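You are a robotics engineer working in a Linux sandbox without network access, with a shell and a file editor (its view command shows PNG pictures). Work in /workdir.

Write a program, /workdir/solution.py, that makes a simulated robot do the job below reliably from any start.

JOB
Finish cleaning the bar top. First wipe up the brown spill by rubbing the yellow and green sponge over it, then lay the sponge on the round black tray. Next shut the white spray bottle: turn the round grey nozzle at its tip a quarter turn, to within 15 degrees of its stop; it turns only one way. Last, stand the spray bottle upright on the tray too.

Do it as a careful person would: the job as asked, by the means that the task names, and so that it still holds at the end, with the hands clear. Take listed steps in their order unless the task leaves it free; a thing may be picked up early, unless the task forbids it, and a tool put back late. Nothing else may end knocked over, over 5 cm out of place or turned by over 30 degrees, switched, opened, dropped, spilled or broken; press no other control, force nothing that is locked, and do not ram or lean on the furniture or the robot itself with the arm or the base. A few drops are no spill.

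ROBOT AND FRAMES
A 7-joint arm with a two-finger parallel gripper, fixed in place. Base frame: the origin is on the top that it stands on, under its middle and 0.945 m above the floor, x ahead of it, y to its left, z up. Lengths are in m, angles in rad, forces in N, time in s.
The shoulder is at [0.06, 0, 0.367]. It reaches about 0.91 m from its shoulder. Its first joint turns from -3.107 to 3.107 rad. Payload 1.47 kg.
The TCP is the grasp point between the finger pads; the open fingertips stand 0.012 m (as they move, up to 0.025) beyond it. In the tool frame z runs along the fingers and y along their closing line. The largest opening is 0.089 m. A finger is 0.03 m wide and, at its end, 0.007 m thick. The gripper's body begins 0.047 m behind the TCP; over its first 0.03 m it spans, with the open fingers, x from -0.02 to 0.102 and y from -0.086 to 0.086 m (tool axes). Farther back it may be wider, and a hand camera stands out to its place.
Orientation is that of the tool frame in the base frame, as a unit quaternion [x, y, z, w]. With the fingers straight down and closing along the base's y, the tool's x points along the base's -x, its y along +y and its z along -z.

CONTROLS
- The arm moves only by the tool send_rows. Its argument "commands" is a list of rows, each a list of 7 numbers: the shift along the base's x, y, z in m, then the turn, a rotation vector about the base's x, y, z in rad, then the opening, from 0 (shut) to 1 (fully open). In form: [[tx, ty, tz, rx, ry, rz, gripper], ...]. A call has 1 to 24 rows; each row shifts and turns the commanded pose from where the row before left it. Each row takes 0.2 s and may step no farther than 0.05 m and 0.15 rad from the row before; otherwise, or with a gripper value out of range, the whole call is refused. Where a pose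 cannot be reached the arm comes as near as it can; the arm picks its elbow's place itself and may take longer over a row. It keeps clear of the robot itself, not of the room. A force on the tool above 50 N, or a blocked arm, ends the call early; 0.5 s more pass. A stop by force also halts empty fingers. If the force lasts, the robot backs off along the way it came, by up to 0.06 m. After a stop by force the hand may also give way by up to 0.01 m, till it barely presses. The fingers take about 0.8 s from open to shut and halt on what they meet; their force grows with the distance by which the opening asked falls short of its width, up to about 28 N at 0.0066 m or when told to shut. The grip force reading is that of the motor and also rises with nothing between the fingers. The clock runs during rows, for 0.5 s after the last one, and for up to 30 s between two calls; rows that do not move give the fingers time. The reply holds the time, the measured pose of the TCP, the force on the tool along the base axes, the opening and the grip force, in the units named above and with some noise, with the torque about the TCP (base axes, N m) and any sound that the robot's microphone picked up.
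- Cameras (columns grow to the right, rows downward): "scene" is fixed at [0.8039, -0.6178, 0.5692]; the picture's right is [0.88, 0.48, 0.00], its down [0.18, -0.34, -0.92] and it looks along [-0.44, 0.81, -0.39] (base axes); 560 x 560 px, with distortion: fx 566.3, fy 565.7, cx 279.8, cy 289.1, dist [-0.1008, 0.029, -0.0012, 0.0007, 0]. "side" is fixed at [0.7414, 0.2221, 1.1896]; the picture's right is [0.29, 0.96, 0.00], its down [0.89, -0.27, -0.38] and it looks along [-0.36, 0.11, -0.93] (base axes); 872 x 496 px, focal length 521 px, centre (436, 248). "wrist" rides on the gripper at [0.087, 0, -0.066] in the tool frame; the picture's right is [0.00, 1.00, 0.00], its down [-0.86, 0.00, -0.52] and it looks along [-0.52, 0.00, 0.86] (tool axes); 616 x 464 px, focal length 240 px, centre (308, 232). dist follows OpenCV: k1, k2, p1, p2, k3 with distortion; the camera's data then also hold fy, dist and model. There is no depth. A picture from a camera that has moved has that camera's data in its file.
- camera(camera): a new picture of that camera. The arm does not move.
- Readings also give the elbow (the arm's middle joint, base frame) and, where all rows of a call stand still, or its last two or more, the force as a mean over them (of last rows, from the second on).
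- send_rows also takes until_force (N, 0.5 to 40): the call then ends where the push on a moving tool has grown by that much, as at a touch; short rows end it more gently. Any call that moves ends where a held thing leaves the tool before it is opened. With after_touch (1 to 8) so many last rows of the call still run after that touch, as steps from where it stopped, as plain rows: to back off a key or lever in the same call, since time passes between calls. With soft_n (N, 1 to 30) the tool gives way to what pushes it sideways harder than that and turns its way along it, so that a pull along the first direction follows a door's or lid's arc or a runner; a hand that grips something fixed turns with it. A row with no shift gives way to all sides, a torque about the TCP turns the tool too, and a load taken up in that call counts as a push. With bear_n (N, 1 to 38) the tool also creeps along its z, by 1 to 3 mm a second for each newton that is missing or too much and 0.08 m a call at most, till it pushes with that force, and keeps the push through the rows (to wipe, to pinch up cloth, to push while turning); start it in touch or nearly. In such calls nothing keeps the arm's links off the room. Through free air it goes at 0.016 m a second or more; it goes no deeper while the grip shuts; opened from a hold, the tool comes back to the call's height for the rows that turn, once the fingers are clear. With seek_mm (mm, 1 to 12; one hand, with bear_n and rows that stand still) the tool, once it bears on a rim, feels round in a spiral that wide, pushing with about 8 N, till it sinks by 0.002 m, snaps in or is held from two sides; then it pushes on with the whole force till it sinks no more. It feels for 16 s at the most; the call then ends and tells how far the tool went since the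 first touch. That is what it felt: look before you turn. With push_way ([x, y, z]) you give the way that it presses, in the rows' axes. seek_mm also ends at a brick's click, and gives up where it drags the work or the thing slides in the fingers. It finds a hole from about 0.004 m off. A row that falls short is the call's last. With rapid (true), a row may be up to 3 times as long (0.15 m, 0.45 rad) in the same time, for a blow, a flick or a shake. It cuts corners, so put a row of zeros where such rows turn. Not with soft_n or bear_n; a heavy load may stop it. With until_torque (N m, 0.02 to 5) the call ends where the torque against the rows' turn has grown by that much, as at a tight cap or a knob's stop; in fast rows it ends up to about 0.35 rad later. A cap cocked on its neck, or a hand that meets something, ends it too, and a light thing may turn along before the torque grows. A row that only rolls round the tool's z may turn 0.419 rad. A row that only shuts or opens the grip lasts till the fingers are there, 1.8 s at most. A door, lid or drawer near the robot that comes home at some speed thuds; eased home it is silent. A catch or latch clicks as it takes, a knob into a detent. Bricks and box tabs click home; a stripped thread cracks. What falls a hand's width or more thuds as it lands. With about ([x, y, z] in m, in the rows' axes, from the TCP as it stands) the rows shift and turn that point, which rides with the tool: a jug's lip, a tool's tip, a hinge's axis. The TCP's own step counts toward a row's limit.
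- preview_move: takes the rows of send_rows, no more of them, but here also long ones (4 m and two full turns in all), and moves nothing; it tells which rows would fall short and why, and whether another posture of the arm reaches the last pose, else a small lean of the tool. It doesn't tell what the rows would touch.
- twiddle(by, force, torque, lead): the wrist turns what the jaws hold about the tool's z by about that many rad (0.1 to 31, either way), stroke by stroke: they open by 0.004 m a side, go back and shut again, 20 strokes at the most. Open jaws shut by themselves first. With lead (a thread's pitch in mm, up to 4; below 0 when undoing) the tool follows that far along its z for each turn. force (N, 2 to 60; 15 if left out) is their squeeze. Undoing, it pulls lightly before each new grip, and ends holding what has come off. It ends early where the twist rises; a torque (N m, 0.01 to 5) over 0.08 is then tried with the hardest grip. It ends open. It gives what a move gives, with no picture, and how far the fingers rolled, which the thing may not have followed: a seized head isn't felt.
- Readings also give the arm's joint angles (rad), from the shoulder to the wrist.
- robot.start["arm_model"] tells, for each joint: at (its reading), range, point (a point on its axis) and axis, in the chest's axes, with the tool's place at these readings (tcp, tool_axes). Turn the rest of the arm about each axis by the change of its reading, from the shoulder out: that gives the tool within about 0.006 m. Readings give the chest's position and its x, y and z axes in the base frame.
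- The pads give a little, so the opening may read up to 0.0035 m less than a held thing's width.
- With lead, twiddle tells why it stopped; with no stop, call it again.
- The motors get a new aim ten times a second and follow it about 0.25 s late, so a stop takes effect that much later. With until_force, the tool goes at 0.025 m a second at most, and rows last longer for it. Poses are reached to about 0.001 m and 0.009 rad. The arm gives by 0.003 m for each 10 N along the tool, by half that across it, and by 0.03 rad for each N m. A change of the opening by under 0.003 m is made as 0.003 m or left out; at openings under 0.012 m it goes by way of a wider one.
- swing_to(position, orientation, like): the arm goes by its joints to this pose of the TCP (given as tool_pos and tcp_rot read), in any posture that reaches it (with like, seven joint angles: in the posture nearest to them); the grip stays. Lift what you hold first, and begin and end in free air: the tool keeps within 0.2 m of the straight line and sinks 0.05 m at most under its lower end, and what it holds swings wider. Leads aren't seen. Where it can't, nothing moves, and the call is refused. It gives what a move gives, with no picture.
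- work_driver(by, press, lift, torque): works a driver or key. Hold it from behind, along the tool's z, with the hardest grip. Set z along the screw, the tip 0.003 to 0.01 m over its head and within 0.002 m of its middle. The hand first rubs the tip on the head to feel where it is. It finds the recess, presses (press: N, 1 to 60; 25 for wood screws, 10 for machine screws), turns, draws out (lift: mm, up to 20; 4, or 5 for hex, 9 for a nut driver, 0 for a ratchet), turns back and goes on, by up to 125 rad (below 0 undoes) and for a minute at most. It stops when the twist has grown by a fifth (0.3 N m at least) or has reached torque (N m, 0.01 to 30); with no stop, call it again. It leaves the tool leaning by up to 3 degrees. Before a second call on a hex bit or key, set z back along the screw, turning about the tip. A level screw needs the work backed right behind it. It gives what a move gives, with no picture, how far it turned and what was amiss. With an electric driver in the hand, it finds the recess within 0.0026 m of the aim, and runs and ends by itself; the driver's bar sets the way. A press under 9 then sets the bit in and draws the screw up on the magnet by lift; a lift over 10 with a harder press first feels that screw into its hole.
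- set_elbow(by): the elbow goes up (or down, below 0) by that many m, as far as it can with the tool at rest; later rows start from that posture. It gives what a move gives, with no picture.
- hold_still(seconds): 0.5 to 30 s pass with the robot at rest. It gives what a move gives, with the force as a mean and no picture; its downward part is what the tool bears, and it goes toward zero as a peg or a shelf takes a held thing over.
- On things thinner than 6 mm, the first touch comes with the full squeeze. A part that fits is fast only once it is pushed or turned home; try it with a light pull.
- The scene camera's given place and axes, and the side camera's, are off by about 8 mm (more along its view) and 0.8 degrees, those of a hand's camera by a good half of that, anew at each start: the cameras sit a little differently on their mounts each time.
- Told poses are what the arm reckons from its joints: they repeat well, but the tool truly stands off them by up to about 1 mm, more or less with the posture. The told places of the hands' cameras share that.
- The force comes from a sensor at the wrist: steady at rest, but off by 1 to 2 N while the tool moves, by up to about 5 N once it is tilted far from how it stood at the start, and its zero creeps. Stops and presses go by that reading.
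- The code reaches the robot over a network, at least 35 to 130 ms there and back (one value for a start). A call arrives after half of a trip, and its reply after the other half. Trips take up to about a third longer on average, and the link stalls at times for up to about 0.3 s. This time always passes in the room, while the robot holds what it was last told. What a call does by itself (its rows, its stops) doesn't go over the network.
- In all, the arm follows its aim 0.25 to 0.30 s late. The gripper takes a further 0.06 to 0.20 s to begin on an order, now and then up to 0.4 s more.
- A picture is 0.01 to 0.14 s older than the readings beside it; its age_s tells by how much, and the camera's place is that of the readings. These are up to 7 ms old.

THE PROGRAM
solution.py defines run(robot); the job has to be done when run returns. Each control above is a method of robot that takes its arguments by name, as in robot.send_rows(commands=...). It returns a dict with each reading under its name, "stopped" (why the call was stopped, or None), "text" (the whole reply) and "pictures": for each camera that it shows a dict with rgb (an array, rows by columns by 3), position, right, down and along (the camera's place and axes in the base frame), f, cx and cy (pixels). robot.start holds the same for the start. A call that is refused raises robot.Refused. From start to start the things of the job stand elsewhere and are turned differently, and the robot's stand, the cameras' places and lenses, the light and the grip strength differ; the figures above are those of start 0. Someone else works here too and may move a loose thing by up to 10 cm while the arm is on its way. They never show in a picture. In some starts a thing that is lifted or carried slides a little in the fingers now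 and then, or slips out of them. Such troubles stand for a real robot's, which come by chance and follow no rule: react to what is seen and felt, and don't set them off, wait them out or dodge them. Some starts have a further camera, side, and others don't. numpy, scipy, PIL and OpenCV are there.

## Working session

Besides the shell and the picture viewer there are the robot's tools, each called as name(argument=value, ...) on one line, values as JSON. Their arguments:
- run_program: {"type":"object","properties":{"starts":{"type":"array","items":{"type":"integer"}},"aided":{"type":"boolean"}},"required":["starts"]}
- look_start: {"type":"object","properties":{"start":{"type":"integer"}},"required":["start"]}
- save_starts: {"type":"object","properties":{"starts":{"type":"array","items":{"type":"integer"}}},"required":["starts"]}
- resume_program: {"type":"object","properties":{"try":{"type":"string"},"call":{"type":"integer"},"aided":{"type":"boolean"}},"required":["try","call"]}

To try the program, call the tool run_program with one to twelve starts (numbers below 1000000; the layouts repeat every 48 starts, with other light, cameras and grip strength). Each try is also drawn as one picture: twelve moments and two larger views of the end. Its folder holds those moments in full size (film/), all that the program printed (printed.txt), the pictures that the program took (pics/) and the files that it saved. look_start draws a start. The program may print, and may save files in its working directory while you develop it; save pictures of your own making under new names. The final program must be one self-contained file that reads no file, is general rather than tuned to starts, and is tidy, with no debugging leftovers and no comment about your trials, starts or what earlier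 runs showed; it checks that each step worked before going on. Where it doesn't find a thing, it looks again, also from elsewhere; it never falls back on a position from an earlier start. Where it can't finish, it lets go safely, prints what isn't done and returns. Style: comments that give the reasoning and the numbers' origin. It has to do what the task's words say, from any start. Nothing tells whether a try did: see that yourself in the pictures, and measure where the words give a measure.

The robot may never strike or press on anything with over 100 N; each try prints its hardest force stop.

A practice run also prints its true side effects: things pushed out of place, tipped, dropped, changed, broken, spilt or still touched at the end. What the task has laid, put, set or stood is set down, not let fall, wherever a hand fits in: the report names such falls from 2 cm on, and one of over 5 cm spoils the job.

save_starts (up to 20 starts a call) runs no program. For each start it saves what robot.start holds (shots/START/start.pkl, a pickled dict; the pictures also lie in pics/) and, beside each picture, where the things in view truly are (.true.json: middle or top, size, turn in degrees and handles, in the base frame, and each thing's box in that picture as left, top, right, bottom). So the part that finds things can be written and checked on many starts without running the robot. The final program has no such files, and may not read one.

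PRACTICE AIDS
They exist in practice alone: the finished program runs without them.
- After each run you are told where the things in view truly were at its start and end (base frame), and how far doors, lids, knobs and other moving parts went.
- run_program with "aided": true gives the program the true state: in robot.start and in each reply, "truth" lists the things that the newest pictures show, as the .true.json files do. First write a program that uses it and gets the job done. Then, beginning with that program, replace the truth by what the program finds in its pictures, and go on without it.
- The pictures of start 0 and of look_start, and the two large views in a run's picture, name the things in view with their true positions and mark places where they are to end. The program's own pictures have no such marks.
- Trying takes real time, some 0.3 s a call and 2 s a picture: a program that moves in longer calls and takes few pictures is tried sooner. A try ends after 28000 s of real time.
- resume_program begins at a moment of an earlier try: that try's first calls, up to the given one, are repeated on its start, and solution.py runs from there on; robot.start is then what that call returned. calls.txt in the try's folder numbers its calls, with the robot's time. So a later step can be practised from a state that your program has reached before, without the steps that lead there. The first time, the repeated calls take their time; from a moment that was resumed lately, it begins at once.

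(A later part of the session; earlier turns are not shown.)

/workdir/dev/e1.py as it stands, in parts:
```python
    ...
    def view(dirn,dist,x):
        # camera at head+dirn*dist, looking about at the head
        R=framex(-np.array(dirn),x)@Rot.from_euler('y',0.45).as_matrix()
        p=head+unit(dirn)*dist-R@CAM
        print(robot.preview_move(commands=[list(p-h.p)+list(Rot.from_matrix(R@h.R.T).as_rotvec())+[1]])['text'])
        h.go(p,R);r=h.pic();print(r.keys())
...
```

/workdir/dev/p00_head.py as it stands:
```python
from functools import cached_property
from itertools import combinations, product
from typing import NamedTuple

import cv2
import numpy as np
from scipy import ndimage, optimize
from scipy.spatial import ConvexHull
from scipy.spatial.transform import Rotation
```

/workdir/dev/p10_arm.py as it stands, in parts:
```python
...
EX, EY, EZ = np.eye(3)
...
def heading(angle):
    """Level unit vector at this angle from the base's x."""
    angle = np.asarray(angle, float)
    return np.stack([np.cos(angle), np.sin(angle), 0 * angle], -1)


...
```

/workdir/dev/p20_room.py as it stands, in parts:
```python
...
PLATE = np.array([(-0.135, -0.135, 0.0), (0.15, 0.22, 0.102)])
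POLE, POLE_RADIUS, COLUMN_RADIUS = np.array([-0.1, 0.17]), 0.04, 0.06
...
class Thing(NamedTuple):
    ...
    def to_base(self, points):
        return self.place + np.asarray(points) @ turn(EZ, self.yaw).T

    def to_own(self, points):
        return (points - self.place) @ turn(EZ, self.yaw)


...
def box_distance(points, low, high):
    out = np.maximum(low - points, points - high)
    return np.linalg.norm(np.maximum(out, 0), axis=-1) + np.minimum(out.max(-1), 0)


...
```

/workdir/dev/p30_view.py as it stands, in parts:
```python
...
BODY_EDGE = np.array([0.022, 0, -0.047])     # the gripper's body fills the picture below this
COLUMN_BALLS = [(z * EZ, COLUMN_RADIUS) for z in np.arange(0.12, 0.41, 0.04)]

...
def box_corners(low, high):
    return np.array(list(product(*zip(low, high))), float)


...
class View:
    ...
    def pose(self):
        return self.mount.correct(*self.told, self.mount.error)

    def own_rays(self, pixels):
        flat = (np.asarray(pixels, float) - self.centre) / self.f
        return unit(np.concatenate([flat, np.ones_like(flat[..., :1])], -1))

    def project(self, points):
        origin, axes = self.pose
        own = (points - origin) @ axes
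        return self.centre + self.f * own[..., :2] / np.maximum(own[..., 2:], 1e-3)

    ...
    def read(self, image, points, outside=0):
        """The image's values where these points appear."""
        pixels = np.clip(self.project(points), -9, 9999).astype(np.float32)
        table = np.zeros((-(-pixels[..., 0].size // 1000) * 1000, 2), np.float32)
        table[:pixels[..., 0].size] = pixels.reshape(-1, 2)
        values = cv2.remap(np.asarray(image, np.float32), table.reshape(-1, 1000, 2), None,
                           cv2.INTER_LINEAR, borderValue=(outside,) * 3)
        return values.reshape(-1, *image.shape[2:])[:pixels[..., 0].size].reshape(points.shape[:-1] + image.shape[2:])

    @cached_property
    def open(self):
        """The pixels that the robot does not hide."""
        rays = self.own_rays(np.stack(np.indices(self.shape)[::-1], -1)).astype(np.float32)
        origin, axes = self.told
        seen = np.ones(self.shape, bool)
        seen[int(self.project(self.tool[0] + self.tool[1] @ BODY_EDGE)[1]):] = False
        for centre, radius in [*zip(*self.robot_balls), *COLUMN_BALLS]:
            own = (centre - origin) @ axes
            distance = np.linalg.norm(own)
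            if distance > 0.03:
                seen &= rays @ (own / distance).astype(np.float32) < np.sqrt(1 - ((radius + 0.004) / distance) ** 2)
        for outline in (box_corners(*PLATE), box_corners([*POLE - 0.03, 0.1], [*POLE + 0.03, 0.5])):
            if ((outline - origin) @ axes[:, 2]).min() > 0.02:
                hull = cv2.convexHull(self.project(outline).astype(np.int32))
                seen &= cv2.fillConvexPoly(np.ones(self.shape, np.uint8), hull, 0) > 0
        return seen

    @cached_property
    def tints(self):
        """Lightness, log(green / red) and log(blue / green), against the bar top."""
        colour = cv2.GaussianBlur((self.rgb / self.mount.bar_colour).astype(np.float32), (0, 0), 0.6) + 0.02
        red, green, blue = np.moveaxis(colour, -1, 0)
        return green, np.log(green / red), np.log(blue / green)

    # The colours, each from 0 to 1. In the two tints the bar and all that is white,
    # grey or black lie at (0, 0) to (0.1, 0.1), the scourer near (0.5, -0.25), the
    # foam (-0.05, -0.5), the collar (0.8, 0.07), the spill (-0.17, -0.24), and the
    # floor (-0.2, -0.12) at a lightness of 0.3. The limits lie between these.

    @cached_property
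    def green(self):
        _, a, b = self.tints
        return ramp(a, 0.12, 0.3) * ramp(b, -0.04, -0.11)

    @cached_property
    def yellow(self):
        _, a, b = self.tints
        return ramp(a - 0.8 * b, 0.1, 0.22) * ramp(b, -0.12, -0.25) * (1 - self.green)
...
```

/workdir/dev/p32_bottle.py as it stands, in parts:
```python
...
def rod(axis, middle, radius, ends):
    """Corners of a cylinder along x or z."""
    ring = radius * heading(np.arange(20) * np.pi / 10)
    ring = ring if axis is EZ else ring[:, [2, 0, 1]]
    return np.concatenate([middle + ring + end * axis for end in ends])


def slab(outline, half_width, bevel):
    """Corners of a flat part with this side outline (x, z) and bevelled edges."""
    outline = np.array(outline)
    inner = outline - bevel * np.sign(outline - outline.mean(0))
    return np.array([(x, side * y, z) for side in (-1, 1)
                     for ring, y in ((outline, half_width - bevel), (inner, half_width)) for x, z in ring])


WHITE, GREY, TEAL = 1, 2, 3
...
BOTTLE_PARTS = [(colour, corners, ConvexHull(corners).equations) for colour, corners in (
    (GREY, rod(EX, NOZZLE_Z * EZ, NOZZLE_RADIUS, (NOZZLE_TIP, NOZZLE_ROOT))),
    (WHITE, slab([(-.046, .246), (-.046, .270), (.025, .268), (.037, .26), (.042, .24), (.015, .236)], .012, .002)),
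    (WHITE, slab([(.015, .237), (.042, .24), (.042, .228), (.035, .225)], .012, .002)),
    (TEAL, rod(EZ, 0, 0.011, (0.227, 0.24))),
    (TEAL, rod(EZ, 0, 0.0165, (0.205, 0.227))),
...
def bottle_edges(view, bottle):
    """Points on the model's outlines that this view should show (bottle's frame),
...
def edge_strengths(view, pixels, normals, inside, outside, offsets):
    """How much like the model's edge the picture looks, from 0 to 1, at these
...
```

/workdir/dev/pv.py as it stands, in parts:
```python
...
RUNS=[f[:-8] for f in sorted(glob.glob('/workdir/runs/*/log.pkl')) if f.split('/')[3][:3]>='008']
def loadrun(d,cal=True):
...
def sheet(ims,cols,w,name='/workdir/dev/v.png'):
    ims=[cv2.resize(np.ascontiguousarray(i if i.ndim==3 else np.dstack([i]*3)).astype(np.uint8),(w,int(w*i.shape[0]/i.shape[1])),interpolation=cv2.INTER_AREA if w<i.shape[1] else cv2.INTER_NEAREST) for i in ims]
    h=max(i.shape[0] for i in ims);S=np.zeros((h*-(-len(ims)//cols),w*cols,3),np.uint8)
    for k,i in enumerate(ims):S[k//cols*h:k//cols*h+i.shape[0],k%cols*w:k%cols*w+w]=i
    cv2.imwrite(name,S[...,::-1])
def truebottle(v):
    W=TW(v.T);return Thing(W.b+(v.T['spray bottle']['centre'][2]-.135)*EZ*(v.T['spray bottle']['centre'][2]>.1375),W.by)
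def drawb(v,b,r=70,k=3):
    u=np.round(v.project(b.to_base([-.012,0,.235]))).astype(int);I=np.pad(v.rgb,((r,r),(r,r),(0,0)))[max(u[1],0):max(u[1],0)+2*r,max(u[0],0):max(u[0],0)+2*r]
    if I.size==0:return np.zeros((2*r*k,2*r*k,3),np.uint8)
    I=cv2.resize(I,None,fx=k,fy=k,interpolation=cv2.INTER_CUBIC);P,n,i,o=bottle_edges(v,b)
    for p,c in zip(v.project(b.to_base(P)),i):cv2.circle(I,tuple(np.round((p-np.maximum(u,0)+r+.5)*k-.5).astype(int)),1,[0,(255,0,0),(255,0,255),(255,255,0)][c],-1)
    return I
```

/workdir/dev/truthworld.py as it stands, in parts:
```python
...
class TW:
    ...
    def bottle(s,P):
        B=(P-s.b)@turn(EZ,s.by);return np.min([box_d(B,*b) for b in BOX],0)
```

```bash
cd /workdir/dev; cat p32_bottle.py pv.py c8.py c7.py stub.py truthworld.py spy.py aided.sh; ls ../runs; ls ../runs/009_* | head -30
```

```text
# ---------------------------------------------------------------- seeing the bottle

def rod(axis, middle, radius, ends):
    """Corners of a cylinder along x or z."""
    ring = radius * heading(np.arange(20) * np.pi / 10)
    ring = ring if axis is EZ else ring[:, [2, 0, 1]]
    return np.concatenate([middle + ring + end * axis for end in ends])


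def slab(outline, half_width, bevel):
    """Corners of a flat part with this side outline (x, z) and bevelled edges."""
    outline = np.array(outline)
    inner = outline - bevel * np.sign(outline - outline.mean(0))
    return np.array([(x, side * y, z) for side in (-1, 1)
                     for ring, y in ((outline, half_width - bevel), (inner, half_width)) for x, z in ring])


WHITE, GREY, TEAL = 1, 2, 3
# The bottle's upper half as convex parts, traced from rectified close views.
BOTTLE_PARTS = [(colour, corners, ConvexHull(corners).equations) for colour, corners in (
    (GREY, rod(EX, NOZZLE_Z * EZ, NOZZLE_RADIUS, (NOZZLE_TIP, NOZZLE_ROOT))),
    (WHITE, slab([(-.046, .246), (-.046, .270), (.025, .268), (.037, .26), (.042, .24), (.015, .236)], .012, .002)),
    (WHITE, slab([(.015, .237), (.042, .24), (.042, .228), (.035, .225)], .012, .002)),
    (TEAL, rod(EZ, 0, 0.011, (0.227, 0.24))),
    (TEAL, rod(EZ, 0, 0.0165, (0.205, 0.227))),
    (TEAL, slab([(-.042, .246), (-.033, .246), (-.04, .218), (-.048, .218)], .006, .001)),
    (TEAL, slab([(-.048, .218), (-.04, .218), (-.042, .198), (-.048, .198)], .006, .001)),
    (WHITE, rod(EZ, 0, 0.014, (0.178, 0.205))))]


def bottle_colours(view, bottle, pixels):
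    """The colour of the model that each pixel's ray meets first, or 0."""
    origin, axes = view.pose
    start, rays = bottle.to_own(origin), view.own_rays(pixels) @ axes.T @ turn(EZ, bottle.yaw)
    colours, nearest = np.zeros(len(rays), int), np.full(len(rays), np.inf)
    for colour, _, planes in BOTTLE_PARTS:
        rate = rays @ planes[:, :3].T + 1e-12
        far = -(planes[:, :3] @ start + planes[:, 3]) / rate
        enters, leaves = np.where(rate < 0, far, 0).max(1), np.where(rate > 0, far, np.inf).min(1)
        hit = (enters < leaves) & (enters < nearest)
        colours[hit], nearest[hit] = colour, enters[hit]
    return colours


def bottle_edges(view, bottle):
    """Points on the model's outlines that this view should show (bottle's frame),
    their outward normals in the picture, and the colours inside and outside."""
    points, normals, own = [], [], []
    for colour, corners, _ in BOTTLE_PARTS:
        pixels = view.project(bottle.to_base(corners))
        hull = cv2.convexHull(pixels.astype(np.float32), returnPoints=False)[:, 0]
        hull = np.append(hull, hull[0])
        sides = np.diff(pixels[hull], axis=0)
        length = np.concatenate([[0], np.linalg.norm(sides, axis=1).cumsum()])
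        at = np.arange(0.5, length[-1], max(2.5, length[-1] / 100))
        points.append(np.column_stack([np.interp(at, length, c) for c in corners[hull].T]))
        normals.append(unit(sides[np.searchsorted(length, at) - 1, ::-1] * [1, -1]))
        own += [colour] * len(at)
    points, normals = np.concatenate(points), np.concatenate(normals)
    pixels = view.project(bottle.to_base(points))
    inside, outside = (bottle_colours(view, bottle, pixels + side * normals) for side in (-0.5, 0.5))
    shown = (inside == own) & (outside != own) & (view.read(view.open, bottle.to_base(points)) > 0.99)
    return points[shown], normals[shown], inside[shown], outside[shown]


def edge_strengths(view, pixels, normals, inside, outside, offsets):
    """How much like the model's edge the picture looks, from 0 to 1, at these
    offsets along each normal: a change of teal the right way round where the
    model has one, else any step in lightness or tint."""
    line = pixels[:, None] + offsets[:, None] * normals[:, None]
    within, beyond = (cv2.remap(view.edge_layers, (line + side * normals[:, None]).astype(np.float32), None,
                                cv2.INTER_LINEAR, borderMode=cv2.BORDER_REPLICATE) for side in (-1, 1))
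    step = within - beyond
    teal = ((inside == TEAL) * 1.0 - (outside == TEAL))[:, None]
    plain = np.linalg.norm(step[..., :3], axis=-1)
    return np.where(teal != 0, np.clip(teal * step[..., 3], 0, 1) ** 0.5 * plain / (plain + 0.15),
                    plain / (plain + 0.1))


def align_bottle(views, bottle, reach, count):
    """The pose within `reach` metres (and as far round, at the nozzle) whose
    outlines lie best on the pictures' edges, and the sum of their strengths."""
    units = np.array([1, 1, 1 / 0.045])
    moves = np.array(list(product(np.linspace(-reach, reach, count), repeat=3)))
    total = np.zeros(len(moves))
    for view in views:
        points, normals, inside, outside = bottle_edges(view, bottle)
        if len(points):
            pixels = view.project(bottle.to_base(points))
            rates = [((view.project(Thing(bottle.place + d * [1, 1, 0], bottle.yaw + d[2]).to_base(points))
                       - pixels) * normals).sum(1) / 1e-4 for d in np.diag(1e-4 * units)]
            shifts = np.round(4 * moves @ rates).astype(int)
            most = abs(shifts).max()
            table = edge_strengths(view, pixels, normals, inside, outside, np.arange(-most, most + 1) / 4)
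            # A coarse search must not step over an edge.
            table = ndimage.maximum_filter1d(table, 1 + 2 * int(0.5 * most / count), axis=1)
            total += table[np.arange(len(points)), shifts + most].sum(1)
    best = (total * (1 - 0.02 * np.linalg.norm(moves / reach, axis=1))).argmax()
    x, y, turned = moves[best] * units
    return Thing(bottle.place + [x, y, 0], bottle.yaw + turned), total[best]


def bottle_match(views, bottle):
    """How well the pictures bear a pose out: the mean strength of its edges,
    and the share of its teal that is teal."""
    strengths, teal = [], []
    for view in views:
        points, normals, inside, outside = bottle_edges(view, bottle)
        if len(points):
            pixels = view.project(bottle.to_base(points))
            strengths += list(edge_strengths(view, pixels, normals, inside, outside, np.linspace(-1, 1, 5)).max(1))
            deeper = (pixels - 1.5 * normals)[inside == TEAL]
            teal += list(ndimage.map_coordinates(view.teal, deeper.T[::-1], order=1))
    return (np.mean(strengths), np.mean(teal)) if len(strengths) > 40 and len(teal) > 8 else (0, 0)


def fit_bottle(views, guess):
    """The bottle's exact pose, if it stands within about 0.015 m of the guess."""
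    for reach, count in ((0.012, 13), (0.004, 9), (0.0012, 9)):
        guess, _ = align_bottle(views, guess, reach, count)
    edges, teal = bottle_match(views, guess)
    if DEBUG: print('   fit',guess,edges,teal)
    return guess if edges > 0.45 and teal > 0.55 else None


def find_bottle(views, floor=0.0):
    """Look for teal at the collar's height, where the views agree on it, and try
    the model there in all headings. The label, a can and a dish are teal too."""
    grid = level_grid(floor + COLLAR_Z, 0.004)
    teal = ndimage.gaussian_filter(votes(views, "teal", grid)[0], 2)
    peaks = np.argwhere((teal == ndimage.maximum_filter(teal, 7)) & (teal > 0.25 * teal.max()) & (teal > 0.1))
    trials = []
    for i, j in sorted(peaks, key=lambda p: -teal[tuple(p)])[:6]:
        used = sorted(views, key=lambda v: -v.read(v.teal * v.open, grid[i - 4:i + 5, j - 4:j + 5]).sum())[:4]
        for yaw in np.arange(16) * np.pi / 8:
            trials.append(align_bottle(used, Thing(grid[i, j] - COLLAR_Z * EZ, yaw), 0.012, 7) + (used,))
    fits = [(fit_bottle(used, guess), used) for guess, _, used in sorted(trials, key=lambda t: -t[1])[:6]]
    fits = [(np.prod(bottle_match(used, bottle)), bottle) for bottle, used in fits if bottle is not None]
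    return max(fits, key=lambda fit: fit[0])[1] if fits else None

import sys,pickle,glob,time,os
exec(''.join(open('/workdir/dev/'+f).read() for f in 'p00_head.py p10_arm.py p20_room.py truthworld.py p30_view.py'.split()+[f for f in ['p31_find.py','p32_bottle.py','p33_map.py'] if os.path.exists('/workdir/dev/'+f)]))
np.set_printoptions(precision=4,suppress=True,linewidth=200)
RUNS=[f[:-8] for f in sorted(glob.glob('/workdir/runs/*/log.pkl')) if f.split('/')[3][:3]>='008']
def loadrun(d,cal=True):
    if not os.path.isdir(str(d)):d=[r for r in RUNS if r.endswith('start%s'%d) or str(d)==r.split('/')[-1]][-1]
    D=pickle.load(open(d+'/log.pkl','rb'));A=Arm(D['start']);M=Mount();V=[]
    for e in D['log']:
        pic=dict(e['pic'],rgb=cv2.imdecode(e['png'],1));v=View(pic,M,e.get('tool') or A.pose(e['q']),e['gap'],A.balls(np.array(e['q']),hand_balls(e['gap'])));v.e=e;v.who=e['who'];v.T=e['truth'];V.append(v)
    if cal:
        if os.path.exists(d+'/mount.npy'):M.error=np.load(d+'/mount.npy');M.balance(V[:10])
        else:M.calibrate(V[:10]);np.save(d+'/mount.npy',M.error)
    return A,M,V
def sheet(ims,cols,w,name='/workdir/dev/v.png'):
    ims=[cv2.resize(np.ascontiguousarray(i if i.ndim==3 else np.dstack([i]*3)).astype(np.uint8),(w,int(w*i.shape[0]/i.shape[1])),interpolation=cv2.INTER_AREA if w<i.shape[1] else cv2.INTER_NEAREST) for i in ims]
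    h=max(i.shape[0] for i in ims);S=np.zeros((h*-(-len(ims)//cols),w*cols,3),np.uint8)
    for k,i in enumerate(ims):S[k//cols*h:k//cols*h+i.shape[0],k%cols*w:k%cols*w+w]=i
    cv2.imwrite(name,S[...,::-1])
def truebottle(v):
    W=TW(v.T);return Thing(W.b+(v.T['spray bottle']['centre'][2]-.135)*EZ*(v.T['spray bottle']['centre'][2]>.1375),W.by)
def drawb(v,b,r=70,k=3):
    u=np.round(v.project(b.to_base([-.012,0,.235]))).astype(int);I=np.pad(v.rgb,((r,r),(r,r),(0,0)))[max(u[1],0):max(u[1],0)+2*r,max(u[0],0):max(u[0],0)+2*r]
    if I.size==0:return np.zeros((2*r*k,2*r*k,3),np.uint8)
    I=cv2.resize(I,None,fx=k,fy=k,interpolation=cv2.INTER_CUBIC);P,n,i,o=bottle_edges(v,b)
    for p,c in zip(v.project(b.to_base(P)),i):cv2.circle(I,tuple(np.round((p-np.maximum(u,0)+r+.5)*k-.5).astype(int)),1,[0,(255,0,0),(255,0,255),(255,255,0)][c],-1)
    return I
from pv import *
ims=[]
for s in (56,86,83):
    A,M,V=loadrun(s)
    S=[v for v in V if 'bottle' in v.who and 'see_tray' not in v.who]
    b=fit_bottle(S[:2],truebottle(S[0]));print(b,truebottle(S[0]))
    for v in S[:3]+S[6:7]:ims.append(drawb(v,b,80,3))
sheet(ims,4,400)
import pv
from pv import *
for d in RUNS:
    A,M,V=loadrun(d);W=TW(V[9].T);t=time.time();tr=find_tray(V[:10]);t1=time.time();pv.DEBUG=1;sp=find_spill(V[:10]);pv.DEBUG=0;t2=time.time();s=find_sponge(V[:10],tr,['flat']);t3=time.time()
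    print(d[-8:],'tray',tr and np.round((tr.place-W.o)*1e3,1),'spill',sp is not None and np.round((sp.mean(0)-W.spill)*1e3),'sponge',s and (np.round((s.place-W.s)*1e3,1),round(np.degrees(wrap(s.yaw-W.sy,np.pi)))),'%.1f %.1f %.1f'%(t1-t,t2-t1,t3-t2),flush=True)
import pickle,time
np.set_printoptions(precision=3,suppress=True,linewidth=200)
TRUTH={};LOG=[];SP=[0]
class Mount:
    def calibrate(s,v):return True
class View:
    def __init__(s,*a):pass
def find_tray(v,near=None):return Thing(np.array(TRUTH['round tray']['centre'])*[1,1,0])
def find_bottle(v):w=TW(TRUTH);return Thing(w.b,w.by)
def fit_bottle(v,g):
    b=find_bottle(v);return b if level_distance(b.place,g.place)<.02 else None
def find_sponge(v):w=TW(TRUTH);return Thing(w.s,w.sy)
def find_spill(v,near=None):
    if near is not None:return None
    return TW(TRUTH).spill+.056*heading(np.arange(20)*np.pi/10)
def nozzle_angle(v,b):return np.radians(TRUTH['spray bottle nozzle']['now'])
def map_bar(v,room,sp,spill):
    w=TW(TRUTH);P=np.stack(np.indices(Room.GRID_SHAPE),-1)*Room.GRID_STEP+Room.GRID_LOW
    return None,np.stack([w.clutter(p) for p in P])
CLUTTER=[(.285,.07,.04,.226),(-.305,.085,.03,.23),(-.225,-.005,.029,.1),(-.335,-.085,.022,.088),(-.419,.046,.033,.06),(-.419,.19,.039,.34),(-.318,.24,.04,.34),(.4,-.085,.062,.027),(.555,-.085,.062,.027),(.5,.185,.105,.14),(.66,.2,.04,.25),(.04,.27,.04,.25),(-.66,.05,.04,.25),(-.57,.17,.08,.05)]
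def box_d(P,lo,hi):
    d=np.maximum(np.array(lo)-P,P-np.array(hi));return np.linalg.norm(np.maximum(d,0),axis=-1)+np.minimum(d.max(-1),0)
BOX=[((-.052,-.029,0),(.052,.029,.115)),((-.036,-.024,0),(.036,.024,.15)),((-.02,-.018,0),(.02,.018,.228)),((-.061,-.012,.238),(.042,.012,.271)),((-.05,-.006,.198),(.042,.006,.24))]
class TW:
    def __init__(s,T):
        tr=T['round tray'];s.R=turn(EZ,np.radians(tr['yaw']));s.o=np.array(tr['centre'])*[1,1,0]
        b=T['spray bottle'];s.by=np.radians(b['yaw']);s.b=np.array(b['centre'])*[1,1,0]+.005*heading(s.by)
        sp=T['sponge'];c=np.array(sp['corners']);e1=c[1]-c[0];e2=c[2]-c[1];e=e1 if np.linalg.norm(e1[:2])>np.linalg.norm(e2[:2]) else e2
        s.sy=np.arctan2(e[1],e[0]);s.s=np.array(sp['centre'])*[1,1,0];s.spill=s.o+s.R@[-.02,-.315,0]
    def clutter(s,P):
        B=(P-s.o)@s.R;d=box_d(P,(-.135,-.135,0),(.15,.22,.102))
        d=np.minimum(d,np.hypot(P[...,0]+.1,P[...,1]-.17)-.035)
        for x,y,r,h in CLUTTER:
            a=np.hypot(B[...,0]-x,B[...,1]-y)-r;b=B[...,2]-h
            d=np.minimum(d,np.hypot(np.maximum(a,0),np.maximum(b,0))+np.minimum(np.maximum(a,b),0))
        return d
    def bottle(s,P):
        B=(P-s.b)@turn(EZ,s.by);return np.min([box_d(B,*b) for b in BOX],0)
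import pickle,time,sys
np.set_printoptions(precision=3,suppress=True,linewidth=200)
if 'TRUTH' not in globals():TRUTH={}
LOG=[];JOB=[]
_ji=Job.__init__
def _j(s,r):JOB[:]=[s];_ji(s,r)
Job.__init__=_j
def _truth(r):
    for t in r.get('truth',[]) or []:
        o=TRUTH.get(t['name'])
        if o and t['name'] in ('sponge','spray bottle','round tray','coaster','spirit measure','plain tall glass','sugar dish','lemon-lime soda can','sugar-rimmed glass') and np.linalg.norm(np.array(o['centre'])-t['centre'])>.006:print('      TRUTH moved' if JOB and (JOB[0].holds and JOB[0].holds in t['name']) else '      TRUTH LOOSE',t['name'],o['centre'],'->',t['centre'],t.get('tilt',''))
        TRUTH[t['name']]=t
class Spy:
    def __init__(s,r):s.r=r;s.start=r.start;s.Refused=r.Refused;_truth(r.start);s.last=r.start;s.n=0
    def __getattr__(s,name):
        def f(**k):
            r=getattr(s.r,name)(**k);s.n+=1;_truth(r)
            fr=sys._getframe(1);names=[]
            while fr is not None and len(names)<3:
                if type(fr.f_locals.get('self')).__name__=='Job':names.append(fr.f_code.co_name)
                fr=fr.f_back
            who='<'.join(names)
            if name=='camera':
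                LOG.append(dict(n=s.n,who=who,pic={a:b for a,b in r['pictures'][k['camera']].items() if a!='rgb'},png=cv2.imencode('.png',r['pictures'][k['camera']]['rgb'])[1],q=s.last['joint angles'],tool=(np.array(s.last['tool_pos']),Rotation.from_quat(s.last['tcp_rot']).as_matrix()),gap=s.last['finger_gap'],truth=dict(TRUTH),seen=[t['name'] for t in r.get('truth',[]) or []]));print(s.n,who,'PIC',len(LOG)-1)
            else:
                s.last=r
                extra=[l[:120] for l in r['text'].split('\n') if not l.startswith(('t:','tool_pos','tcp_rot','ft_f','wrist_t','finger_g','gripper_f','joint a','elbow','chest','joints allow','mean force','stopped in'))]
                if name!='hold_still' or extra or 'stand_b' in who:print(s.n,who,name,'t',r['t'],r['tool_pos'],'F',r['ft_force'],'M',r.get('wrist_torque'),'gap',r['finger_gap'],r['gripper_force'],'dq %.2f'%abs(np.array(r['joint angles'])-k['like']).max() if 'like' in k else '',(r['stopped'] or '')[:70],extra or '')
            return r
        return f
_run=run
_plan=Room.plan
def _p(self,paths,stages,now,costs=0.0,start=None):
    t=time.time();r=_plan(self,paths,stages,now,costs,start);print('    plan',sys._getframe(2).f_code.co_name,len(paths),r and (int(r.index),round(float(r.clearance),3),r.posture),'%.1fs'%(time.time()-t));return r
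Room.plan=_p
def run(robot):
    try:_run(Spy(robot))
    finally:
        pickle.dump(dict(log=LOG,start={k:v for k,v in robot.start.items() if k!='pictures'}),open('log.pkl','wb'))
        print('\n'*3+'.'*2500)
cd /workdir/dev; cat p00_head.py p10_arm.py p20_room.py truthworld.py stub.py p40_hand.py p50_job.py spy.py > ../solution.py
004_start0
005_start42
006_start42
007_start1
007_start5
008_start0
008_start1
008_start2
008_start3
009_start52
009_start53
009_start54
009_start55
009_start56
009_start57
009_start61
009_start64
009_start67
009_start70
009_start83
009_start86
../runs/009_start52:
calls.txt
film
film.png
log.pkl
mount.npy
pics
printed.txt
solution.py

../runs/009_start53:
calls.txt
film
film.png
log.pkl
mount.npy
pics
printed.txt
solution.py

../runs/009_start54:
calls.txt
film
film.png
log.pkl
mount.npy
pics
printed.txt
solution.py
```

```bash
cd /workdir/dev; cat > c8.py <<'E'
from pv import *
ims=[]
for s in (56,86,83):
    A,M,V=loadrun(s)
    print([ (k,v.who.split('<')[0]+'<'+v.who.split('<')[1]) for k,v in enumerate(V) if k>=10])
    S=[v for v in V if 'bottle' in v.who and 'see_tray' not in v.who]
    for v in S[:3]+S[6:7]:ims.append(drawb(v,truebottle(v),70,3))
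sheet(ims,4,420)
E
OMP_NUM_THREADS=1 python3 c8.py
```

```text
[(10, 'see_sponge<press_and_draw'), (11, 'see_sponge<press_and_draw'), (12, 'see_sponge<press_and_draw'), (13, 'see_sponge<press_and_draw'), (14, 'see_sponge<press_and_draw'), (15, 'see_sponge<press_and_draw'), (16, 'see_sponge<take_sponge'), (17, 'spill_left<wipe'), (18, 'spill_left<wipe'), (19, 'see_tray<lay_sponge'), (20, 'see_sponge<lay_sponge'), (21, 'look_from<study_bottle'), (22, 'look_from<study_bottle'), (23, 'bottle_in_place<turn_nozzle'), (24, 'bottle_in_place<turn_nozzle'), (25, 'look_from<study_bottle'), (26, 'look_from<study_bottle'), (27, 'bottle_in_place<stand_bottle'), (28, 'see_tray<stand_bottle'), (29, 'bottle_in_place<stand_bottle')]
[(10, 'see_sponge<press_and_draw'), (11, 'see_sponge<press_and_draw'), (12, 'see_sponge<take_sponge'), (13, 'spill_left<wipe'), (14, 'spill_left<wipe'), (15, 'see_tray<lay_sponge'), (16, 'see_sponge<lay_sponge'), (17, 'look_from<study_bottle'), (18, 'look_from<study_bottle'), (19, 'bottle_in_place<turn_nozzle'), (20, 'bottle_in_place<turn_nozzle'), (21, 'look_from<study_bottle'), (22, 'look_from<study_bottle'), (23, 'bottle_in_place<stand_bottle'), (24, 'see_tray<stand_bottle'), (25, 'bottle_in_place<stand_bottle')]
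[(10, 'see_sponge<press_and_draw'), (11, 'see_sponge<press_and_draw'), (12, 'see_sponge<take_sponge'), (13, 'spill_left<wipe'), (14, 'spill_left<wipe'), (15, 'see_tray<lay_sponge'), (16, 'see_sponge<lay_sponge'), (17, 'look_from<study_bottle'), (18, 'look_from<study_bottle'), (19, 'bottle_in_place<turn_nozzle'), (20, 'bottle_in_place<turn_nozzle'), (21, 'look_from<study_bottle'), (22, 'look_from<study_bottle'), (23, 'bottle_in_place<stand_bottle'), (24, 'see_tray<stand_bottle'), (25, 'bottle_in_place<stand_bottle')]
```

View /workdir/dev/v.png

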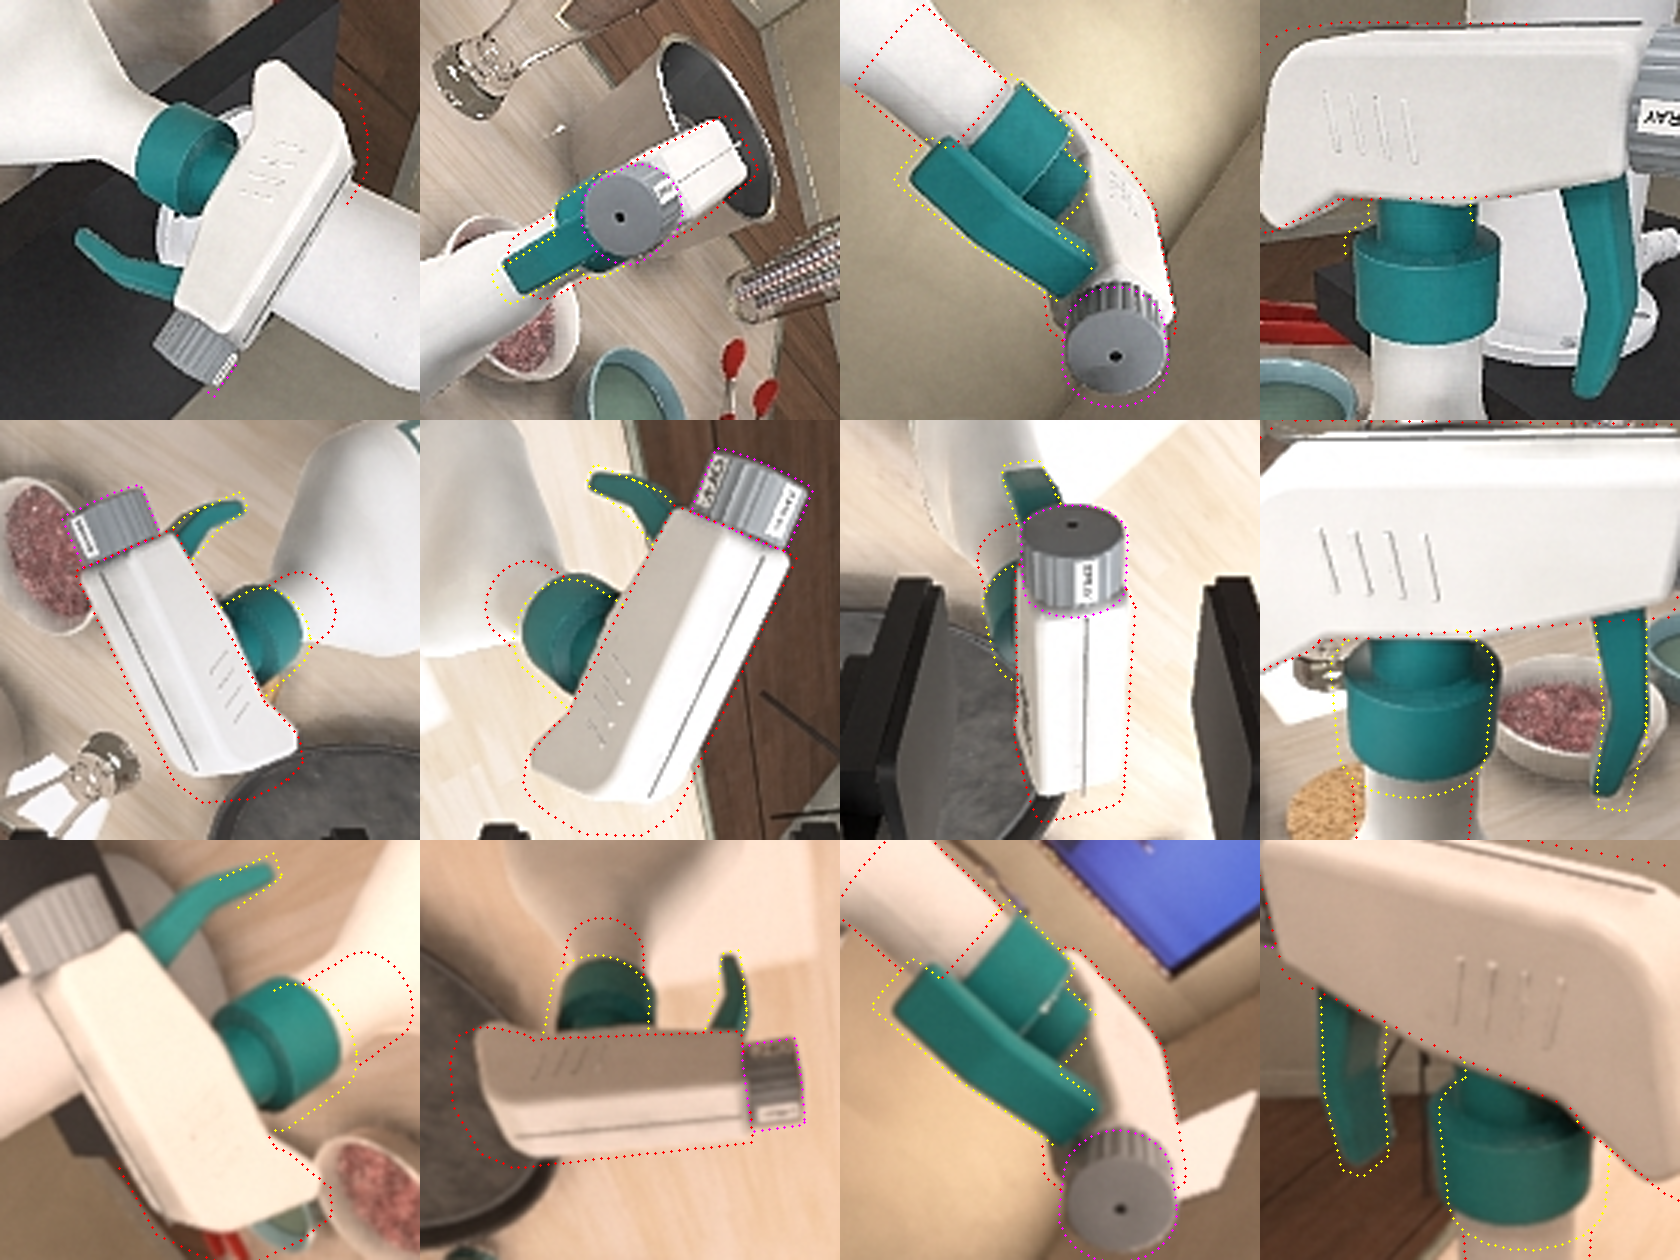

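```bash
cd /workdir/dev; cat > c9.py <<'E'
from pv import *
ims=[]
C=[]
for d in RUNS:
    A,M,V=loadrun(d)
    for v in V:
        if 'bottle_in_place<stand' in v.who and v is not V[-1] or 'study' in v.who:
            b=truebottle(v);c=b.to_own(v.pose[0])-[0,0,.24];C.append((abs(c[1])/np.linalg.norm(c),np.linalg.norm(c),d,v,b,c))
C.sort(key=lambda c:-c[0])
for q,r,d,v,b,c in C[:6]:
    print(d,q,c)
    xs=np.arange(-.07,.05,.0002);zs=np.arange(.28,.17,-.0002)
    for y in (np.sign(c[1])*.011,0):
        P=np.stack(np.broadcast_arrays(xs[None],y,zs[:,None]),-1)
        I=v.read(v.rgb,b.to_base(P)).astype(np.uint8).copy()
        for x in np.arange(-.07,.05,.01):
            u=int(round((x+.07)/.0002));I[::4,u]=(255,0,0);cv2.putText(I,'%d'%round(x*1e3),(u+2,12),0,.45,(255,0,0))
        for z in np.arange(.28,.171,-.01):
            u=int(round((.28-z)/.0002));I[u,::4]=(255,0,0);cv2.putText(I,'%d'%round(z*1e3),(2,u+14),0,.45,(255,0,0))
        ims.append(I)
sheet([ims[k] for k in (0,2,4,1,3,5)],3,600)
E
OMP_NUM_THREADS=1 python3 c9.py
```

```text
/workdir/runs/009_start86 0.883384169277053 [-0.0221  0.1265  0.0633]
/workdir/runs/009_start70 0.8784117498331774 [-0.0189  0.1104  0.057 ]
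/workdir/runs/009_start61 0.8774809985742805 [-0.0212  0.1228  0.0637]
/workdir/runs/009_start64 0.8746043634515215 [0.0178 0.1186 0.0633]
/workdir/runs/008_start1 0.8657500794505095 [-0.0226 -0.1203  0.0657]
/workdir/runs/009_start55 0.8649681615883157 [-0.0178  0.1164  0.0652]
```

View /workdir/dev/v.png

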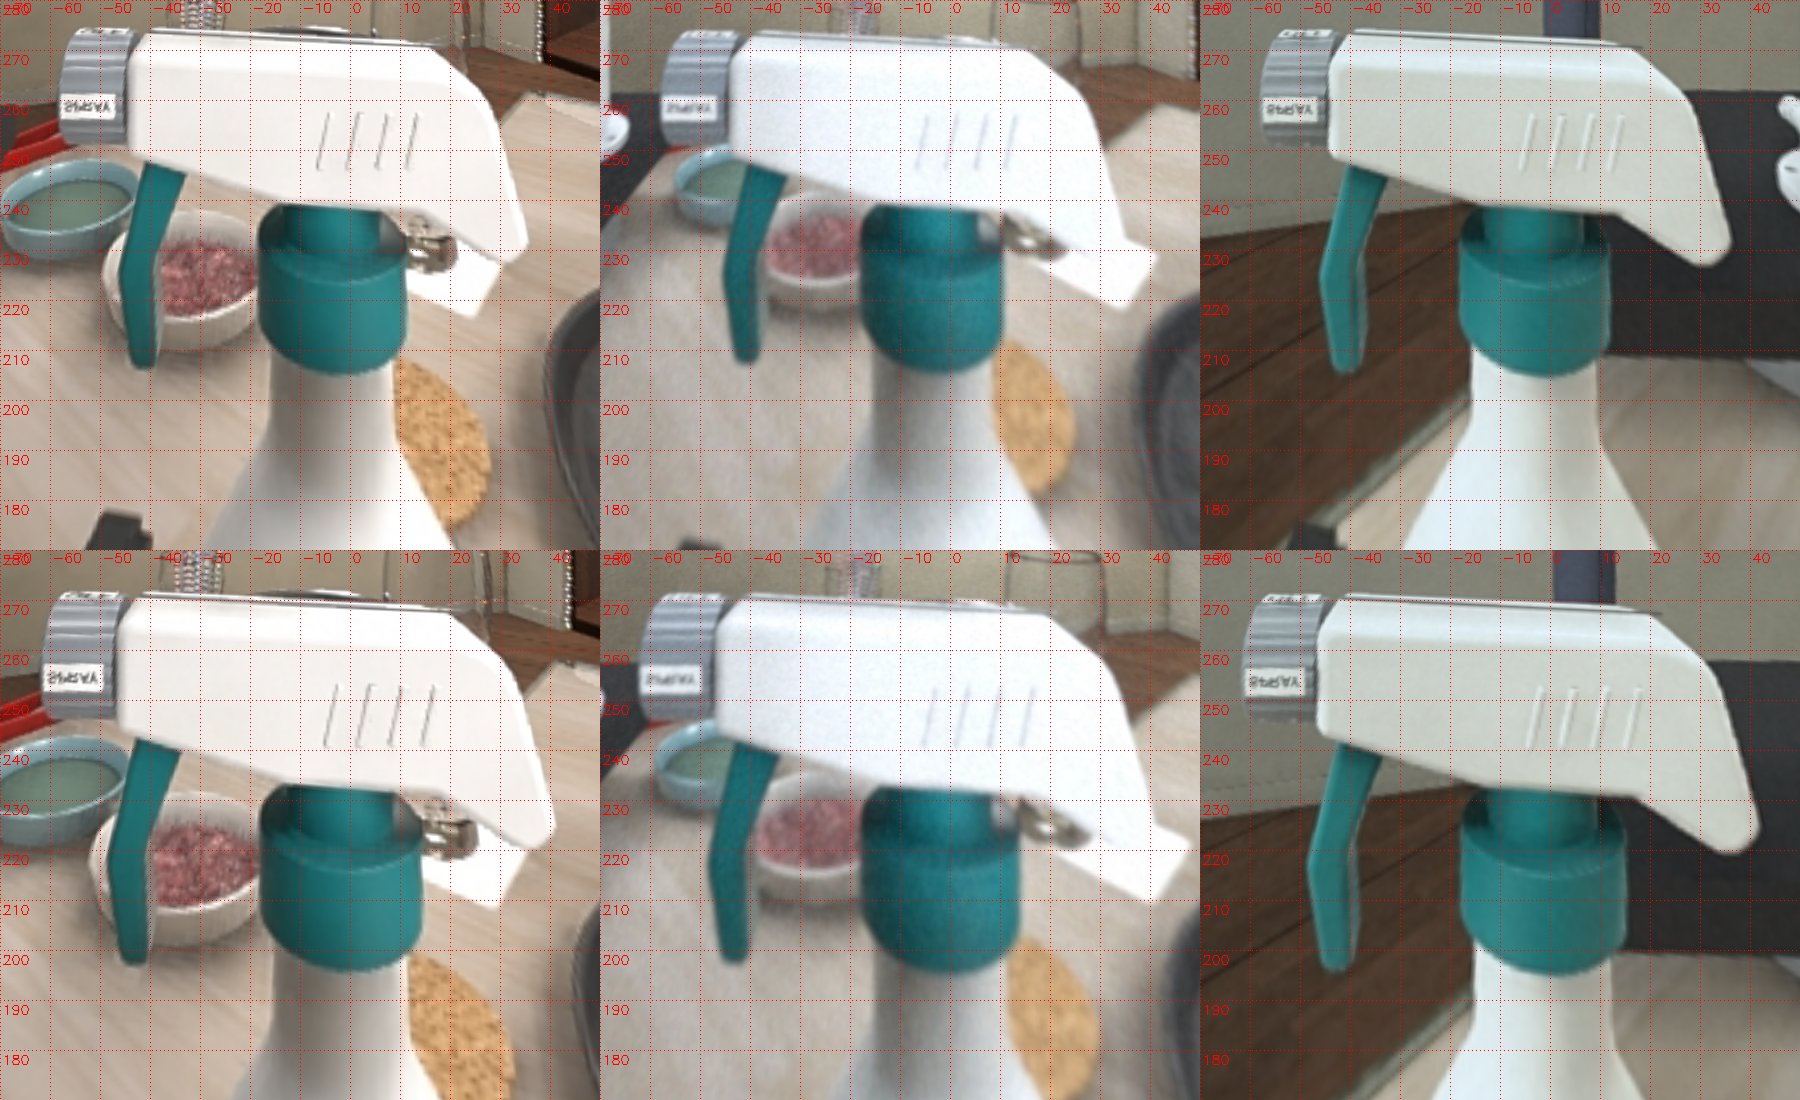

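```bash
cd /workdir/dev; python3 - <<'E'
s=open('p30_view.py').read()
a=s.index('    @cached_property\n    def open(self):');b=s.index('    @cached_property\n    def tints')
s=s[:a]+'''    @cached_property
    def free_depth(self):
        """How far each pixel sees before it meets the robot; FAR where it does not."""
        rays = self.own_rays(np.stack(np.indices(self.shape)[::-1], -1)).astype(np.float32)
        origin, axes = self.told
        depth = np.full(self.shape, FAR, np.float32)
        depth[int(self.project(self.tool[0] + self.tool[1] @ BODY_EDGE)[1]):] = 0
        for centre, radius in [*zip(*self.robot_balls), *COLUMN_BALLS]:
            own = (centre - origin) @ axes
            distance = np.linalg.norm(own)
            if distance > 0.03:
                behind = rays @ (own / distance).astype(np.float32) > np.sqrt(1 - ((radius + 0.004) / distance) ** 2)
                depth[behind] = np.minimum(depth[behind], distance - radius)
        for box in (PLATE, ([*POLE - 0.03, 0.1], [*POLE + 0.03, 0.5])):
            outline = box_corners(*box)
            if ((outline - origin) @ axes[:, 2]).min() > 0.02:
                hull = cv2.convexHull(self.project(outline).astype(np.int32))
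                behind = cv2.fillConvexPoly(np.zeros(self.shape, np.uint8), hull, 1) > 0
                depth[behind] = np.minimum(depth[behind], box_distance(origin, *box))
        return depth

    @cached_property
    def open(self):
        """The pixels that show no part of the robot."""
        return self.free_depth == FAR

    def shows(self, points):
        """Which points are in the picture, and not behind the robot."""
        return self.read(self.free_depth, points) > np.linalg.norm(points - self.pose[0], axis=-1)

'''+s[b:]
s=s.replace("COLUMN_BALLS = [","FAR = 3.0\nCOLUMN_BALLS = [")
open('p30_view.py','w').write(s)
s=open('p32_bottle.py').read()
s=s.replace("(view.read(view.open, bottle.to_base(points)) > 0.99)","view.shows(bottle.to_base(points))")
open('p32_bottle.py','w').write(s)
s=open('truthworld.py').read()
s=s.replace("+.005*heading(s.by)","+.003*heading(s.by)")
open('truthworld.py','w').write(s)
E
cat > c10.py <<'E'
import pv
from pv import *
P=dict(tip=-.0585,root=-.0445,nz=.259,nr=.012,hx=-.044,h0=.249,h1=.270,h2x=.019,h2z=.268,h3x=.030,h3z=.259,h4x=.038,h4z=.231,h5x=.033,h5z=.227,h6x=.016,h6z=.238,h7x=-.013,h7z=.239,w=.012,bev=.002,
 sr=.0105,cr=.016,c0=.209,c1=.227,cx=0.,t0=-.041,t1=-.032,t2=-.0465,t3=-.0395,tz=.222,t4=-.044,t5=-.039,tb=.202,tw=.006,kr=.0138)
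def build(p):
    g=type('o',(),p)
    mid=g.h4x+(g.h3x-g.h4x)*(g.h6z-g.h4z)/(g.h3z-g.h4z)
    L=[(GREY,rod(EX,g.nz*EZ,g.nr,(g.tip,g.root))),
    (WHITE,slab([(g.hx,g.h0),(g.hx,g.h1),(g.h2x,g.h2z),(g.h3x,g.h3z),(mid,g.h6z),(g.h7x,g.h7z)],g.w,g.bev)),
    (WHITE,slab([(g.h6x-.003,g.h6z+.002),(mid-.002,g.h6z+.008),(g.h4x,g.h4z),(g.h5x,g.h5z)],g.w,g.bev/2)),
    (TEAL,rod(EZ,g.cx*EX,g.sr,(g.c1,.24))),(TEAL,rod(EZ,g.cx*EX,g.cr,(g.c0,g.c1))),
    (TEAL,slab([(g.t0,.246),(g.t1,.244),(g.t3,g.tz),(g.t2,g.tz)],g.tw,.001)),
    (TEAL,slab([(g.t2,g.tz),(g.t3,g.tz),(g.t5,g.tb),(g.t4,g.tb)],g.tw,.001)),
    (WHITE,rod(EZ,g.cx*EX,g.kr,(.19,g.c0)))]
    pv.BOTTLE_PARTS[:]=[(c,k,ConvexHull(k).equations) for c,k in L]
S=[]
for d in RUNS[::2]:
    A,M,V=loadrun(d)
    for v in V[:-1]:
        if 'bottle' in v.who and 'see_tray' not in v.who:
            v.edge_layers;v.free_depth;S.append(v)
            for k in ('tints','teal'):v.__dict__.pop(k,None)
S=S[::1];print(len(S))
def score(p):
    build(p);t=[]
    for v in S:
        b=truebottle(v);pts,n,i,o=bottle_edges(v,b)
        if len(pts):t.append(edge_strengths(v,v.project(b.to_base(pts)),n,i,o,np.array([-.5,0,.5])).mean())
    return np.mean(t)
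t=time.time();best=score(P);print(best,time.time()-t,flush=True)
for step in (.001,.0005,.0003):
    for k in P:
        for sg in (1,-1):
            moved=0
            while moved<3:
                q=dict(P);q[k]+=sg*step;s=score(q)
                if s>best+2e-5:P,best=q,s;moved+=1
                else:break
            if moved:break
    print(best,{k:round(v,4) for k,v in P.items()},flush=True)
build(P)
sheet([drawb(v,truebottle(v),80,3) for v in S[::5][:12]],4,440)
E
OMP_NUM_THREADS=1 timeout 570 python3 c10.py
```

```text
56
0.4429054990016964 0.20354294776916504
0.48182103352277433 {'tip': -0.0575, 'root': -0.0445, 'nz': 0.259, 'nr': 0.012, 'hx': -0.044, 'h0': 0.246, 'h1': 0.269, 'h2x': 0.016, 'h2z': 0.267, 'h3x': 0.03, 'h3z': 0.26, 'h4x': 0.038, 'h4z': 0.229, 'h5x': 0.03, 'h5z': 0.227, 'h6x': 0.013, 'h6z': 0.236, 'h7x': -0.016, 'h7z': 0.237, 'w': 0.012, 'bev': 0.002, 'sr': 0.0115, 'cr': 0.015, 'c0': 0.208, 'c1': 0.226, 'cx': -0.001, 't0': -0.04, 't1': -0.032, 't2': -0.0455, 't3': -0.0385, 'tz': 0.222, 't4': -0.042, 't5': -0.039, 'tb': 0.202, 'tw': 0.006, 'kr': 0.0138}
0.49218357938991136 {'tip': -0.058, 'root': -0.044, 'nz': 0.2585, 'nr': 0.012, 'hx': -0.0435, 'h0': 0.247, 'h1': 0.269, 'h2x': 0.0175, 'h2z': 0.267, 'h3x': 0.03, 'h3z': 0.26, 'h4x': 0.038, 'h4z': 0.2295, 'h5x': 0.0315, 'h5z': 0.227, 'h6x': 0.0145, 'h6z': 0.236, 'h7x': -0.015, 'h7z': 0.237, 'w': 0.012, 'bev': 0.002, 'sr': 0.0115, 'cr': 0.015, 'c0': 0.2085, 'c1': 0.2255, 'cx': -0.001, 't0': -0.0395, 't1': -0.032, 't2': -0.046, 't3': -0.039, 'tz': 0.221, 't4': -0.042, 't5': -0.0395, 'tb': 0.2025, 'tw': 0.006, 'kr': 0.0138}
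0.4930428632021605 {'tip': -0.058, 'root': -0.044, 'nz': 0.2585, 'nr': 0.012, 'hx': -0.0435, 'h0': 0.2473, 'h1': 0.2693, 'h2x': 0.0175, 'h2z': 0.267, 'h3x': 0.03, 'h3z': 0.26, 'h4x': 0.038, 'h4z': 0.2295, 'h5x': 0.0315, 'h5z': 0.227, 'h6x': 0.0145, 'h6z': 0.236, 'h7x': -0.0147, 'h7z': 0.237, 'w': 0.012, 'bev': 0.002, 'sr': 0.0112, 'cr': 0.015, 'c0': 0.2085, 'c1': 0.2255, 'cx': -0.001, 't0': -0.0392, 't1': -0.032, 't2': -0.046, 't3': -0.039, 'tz': 0.221, 't4': -0.0423, 't5': -0.0395, 'tb': 0.2025, 'tw': 0.0057, 'kr': 0.0138}
```

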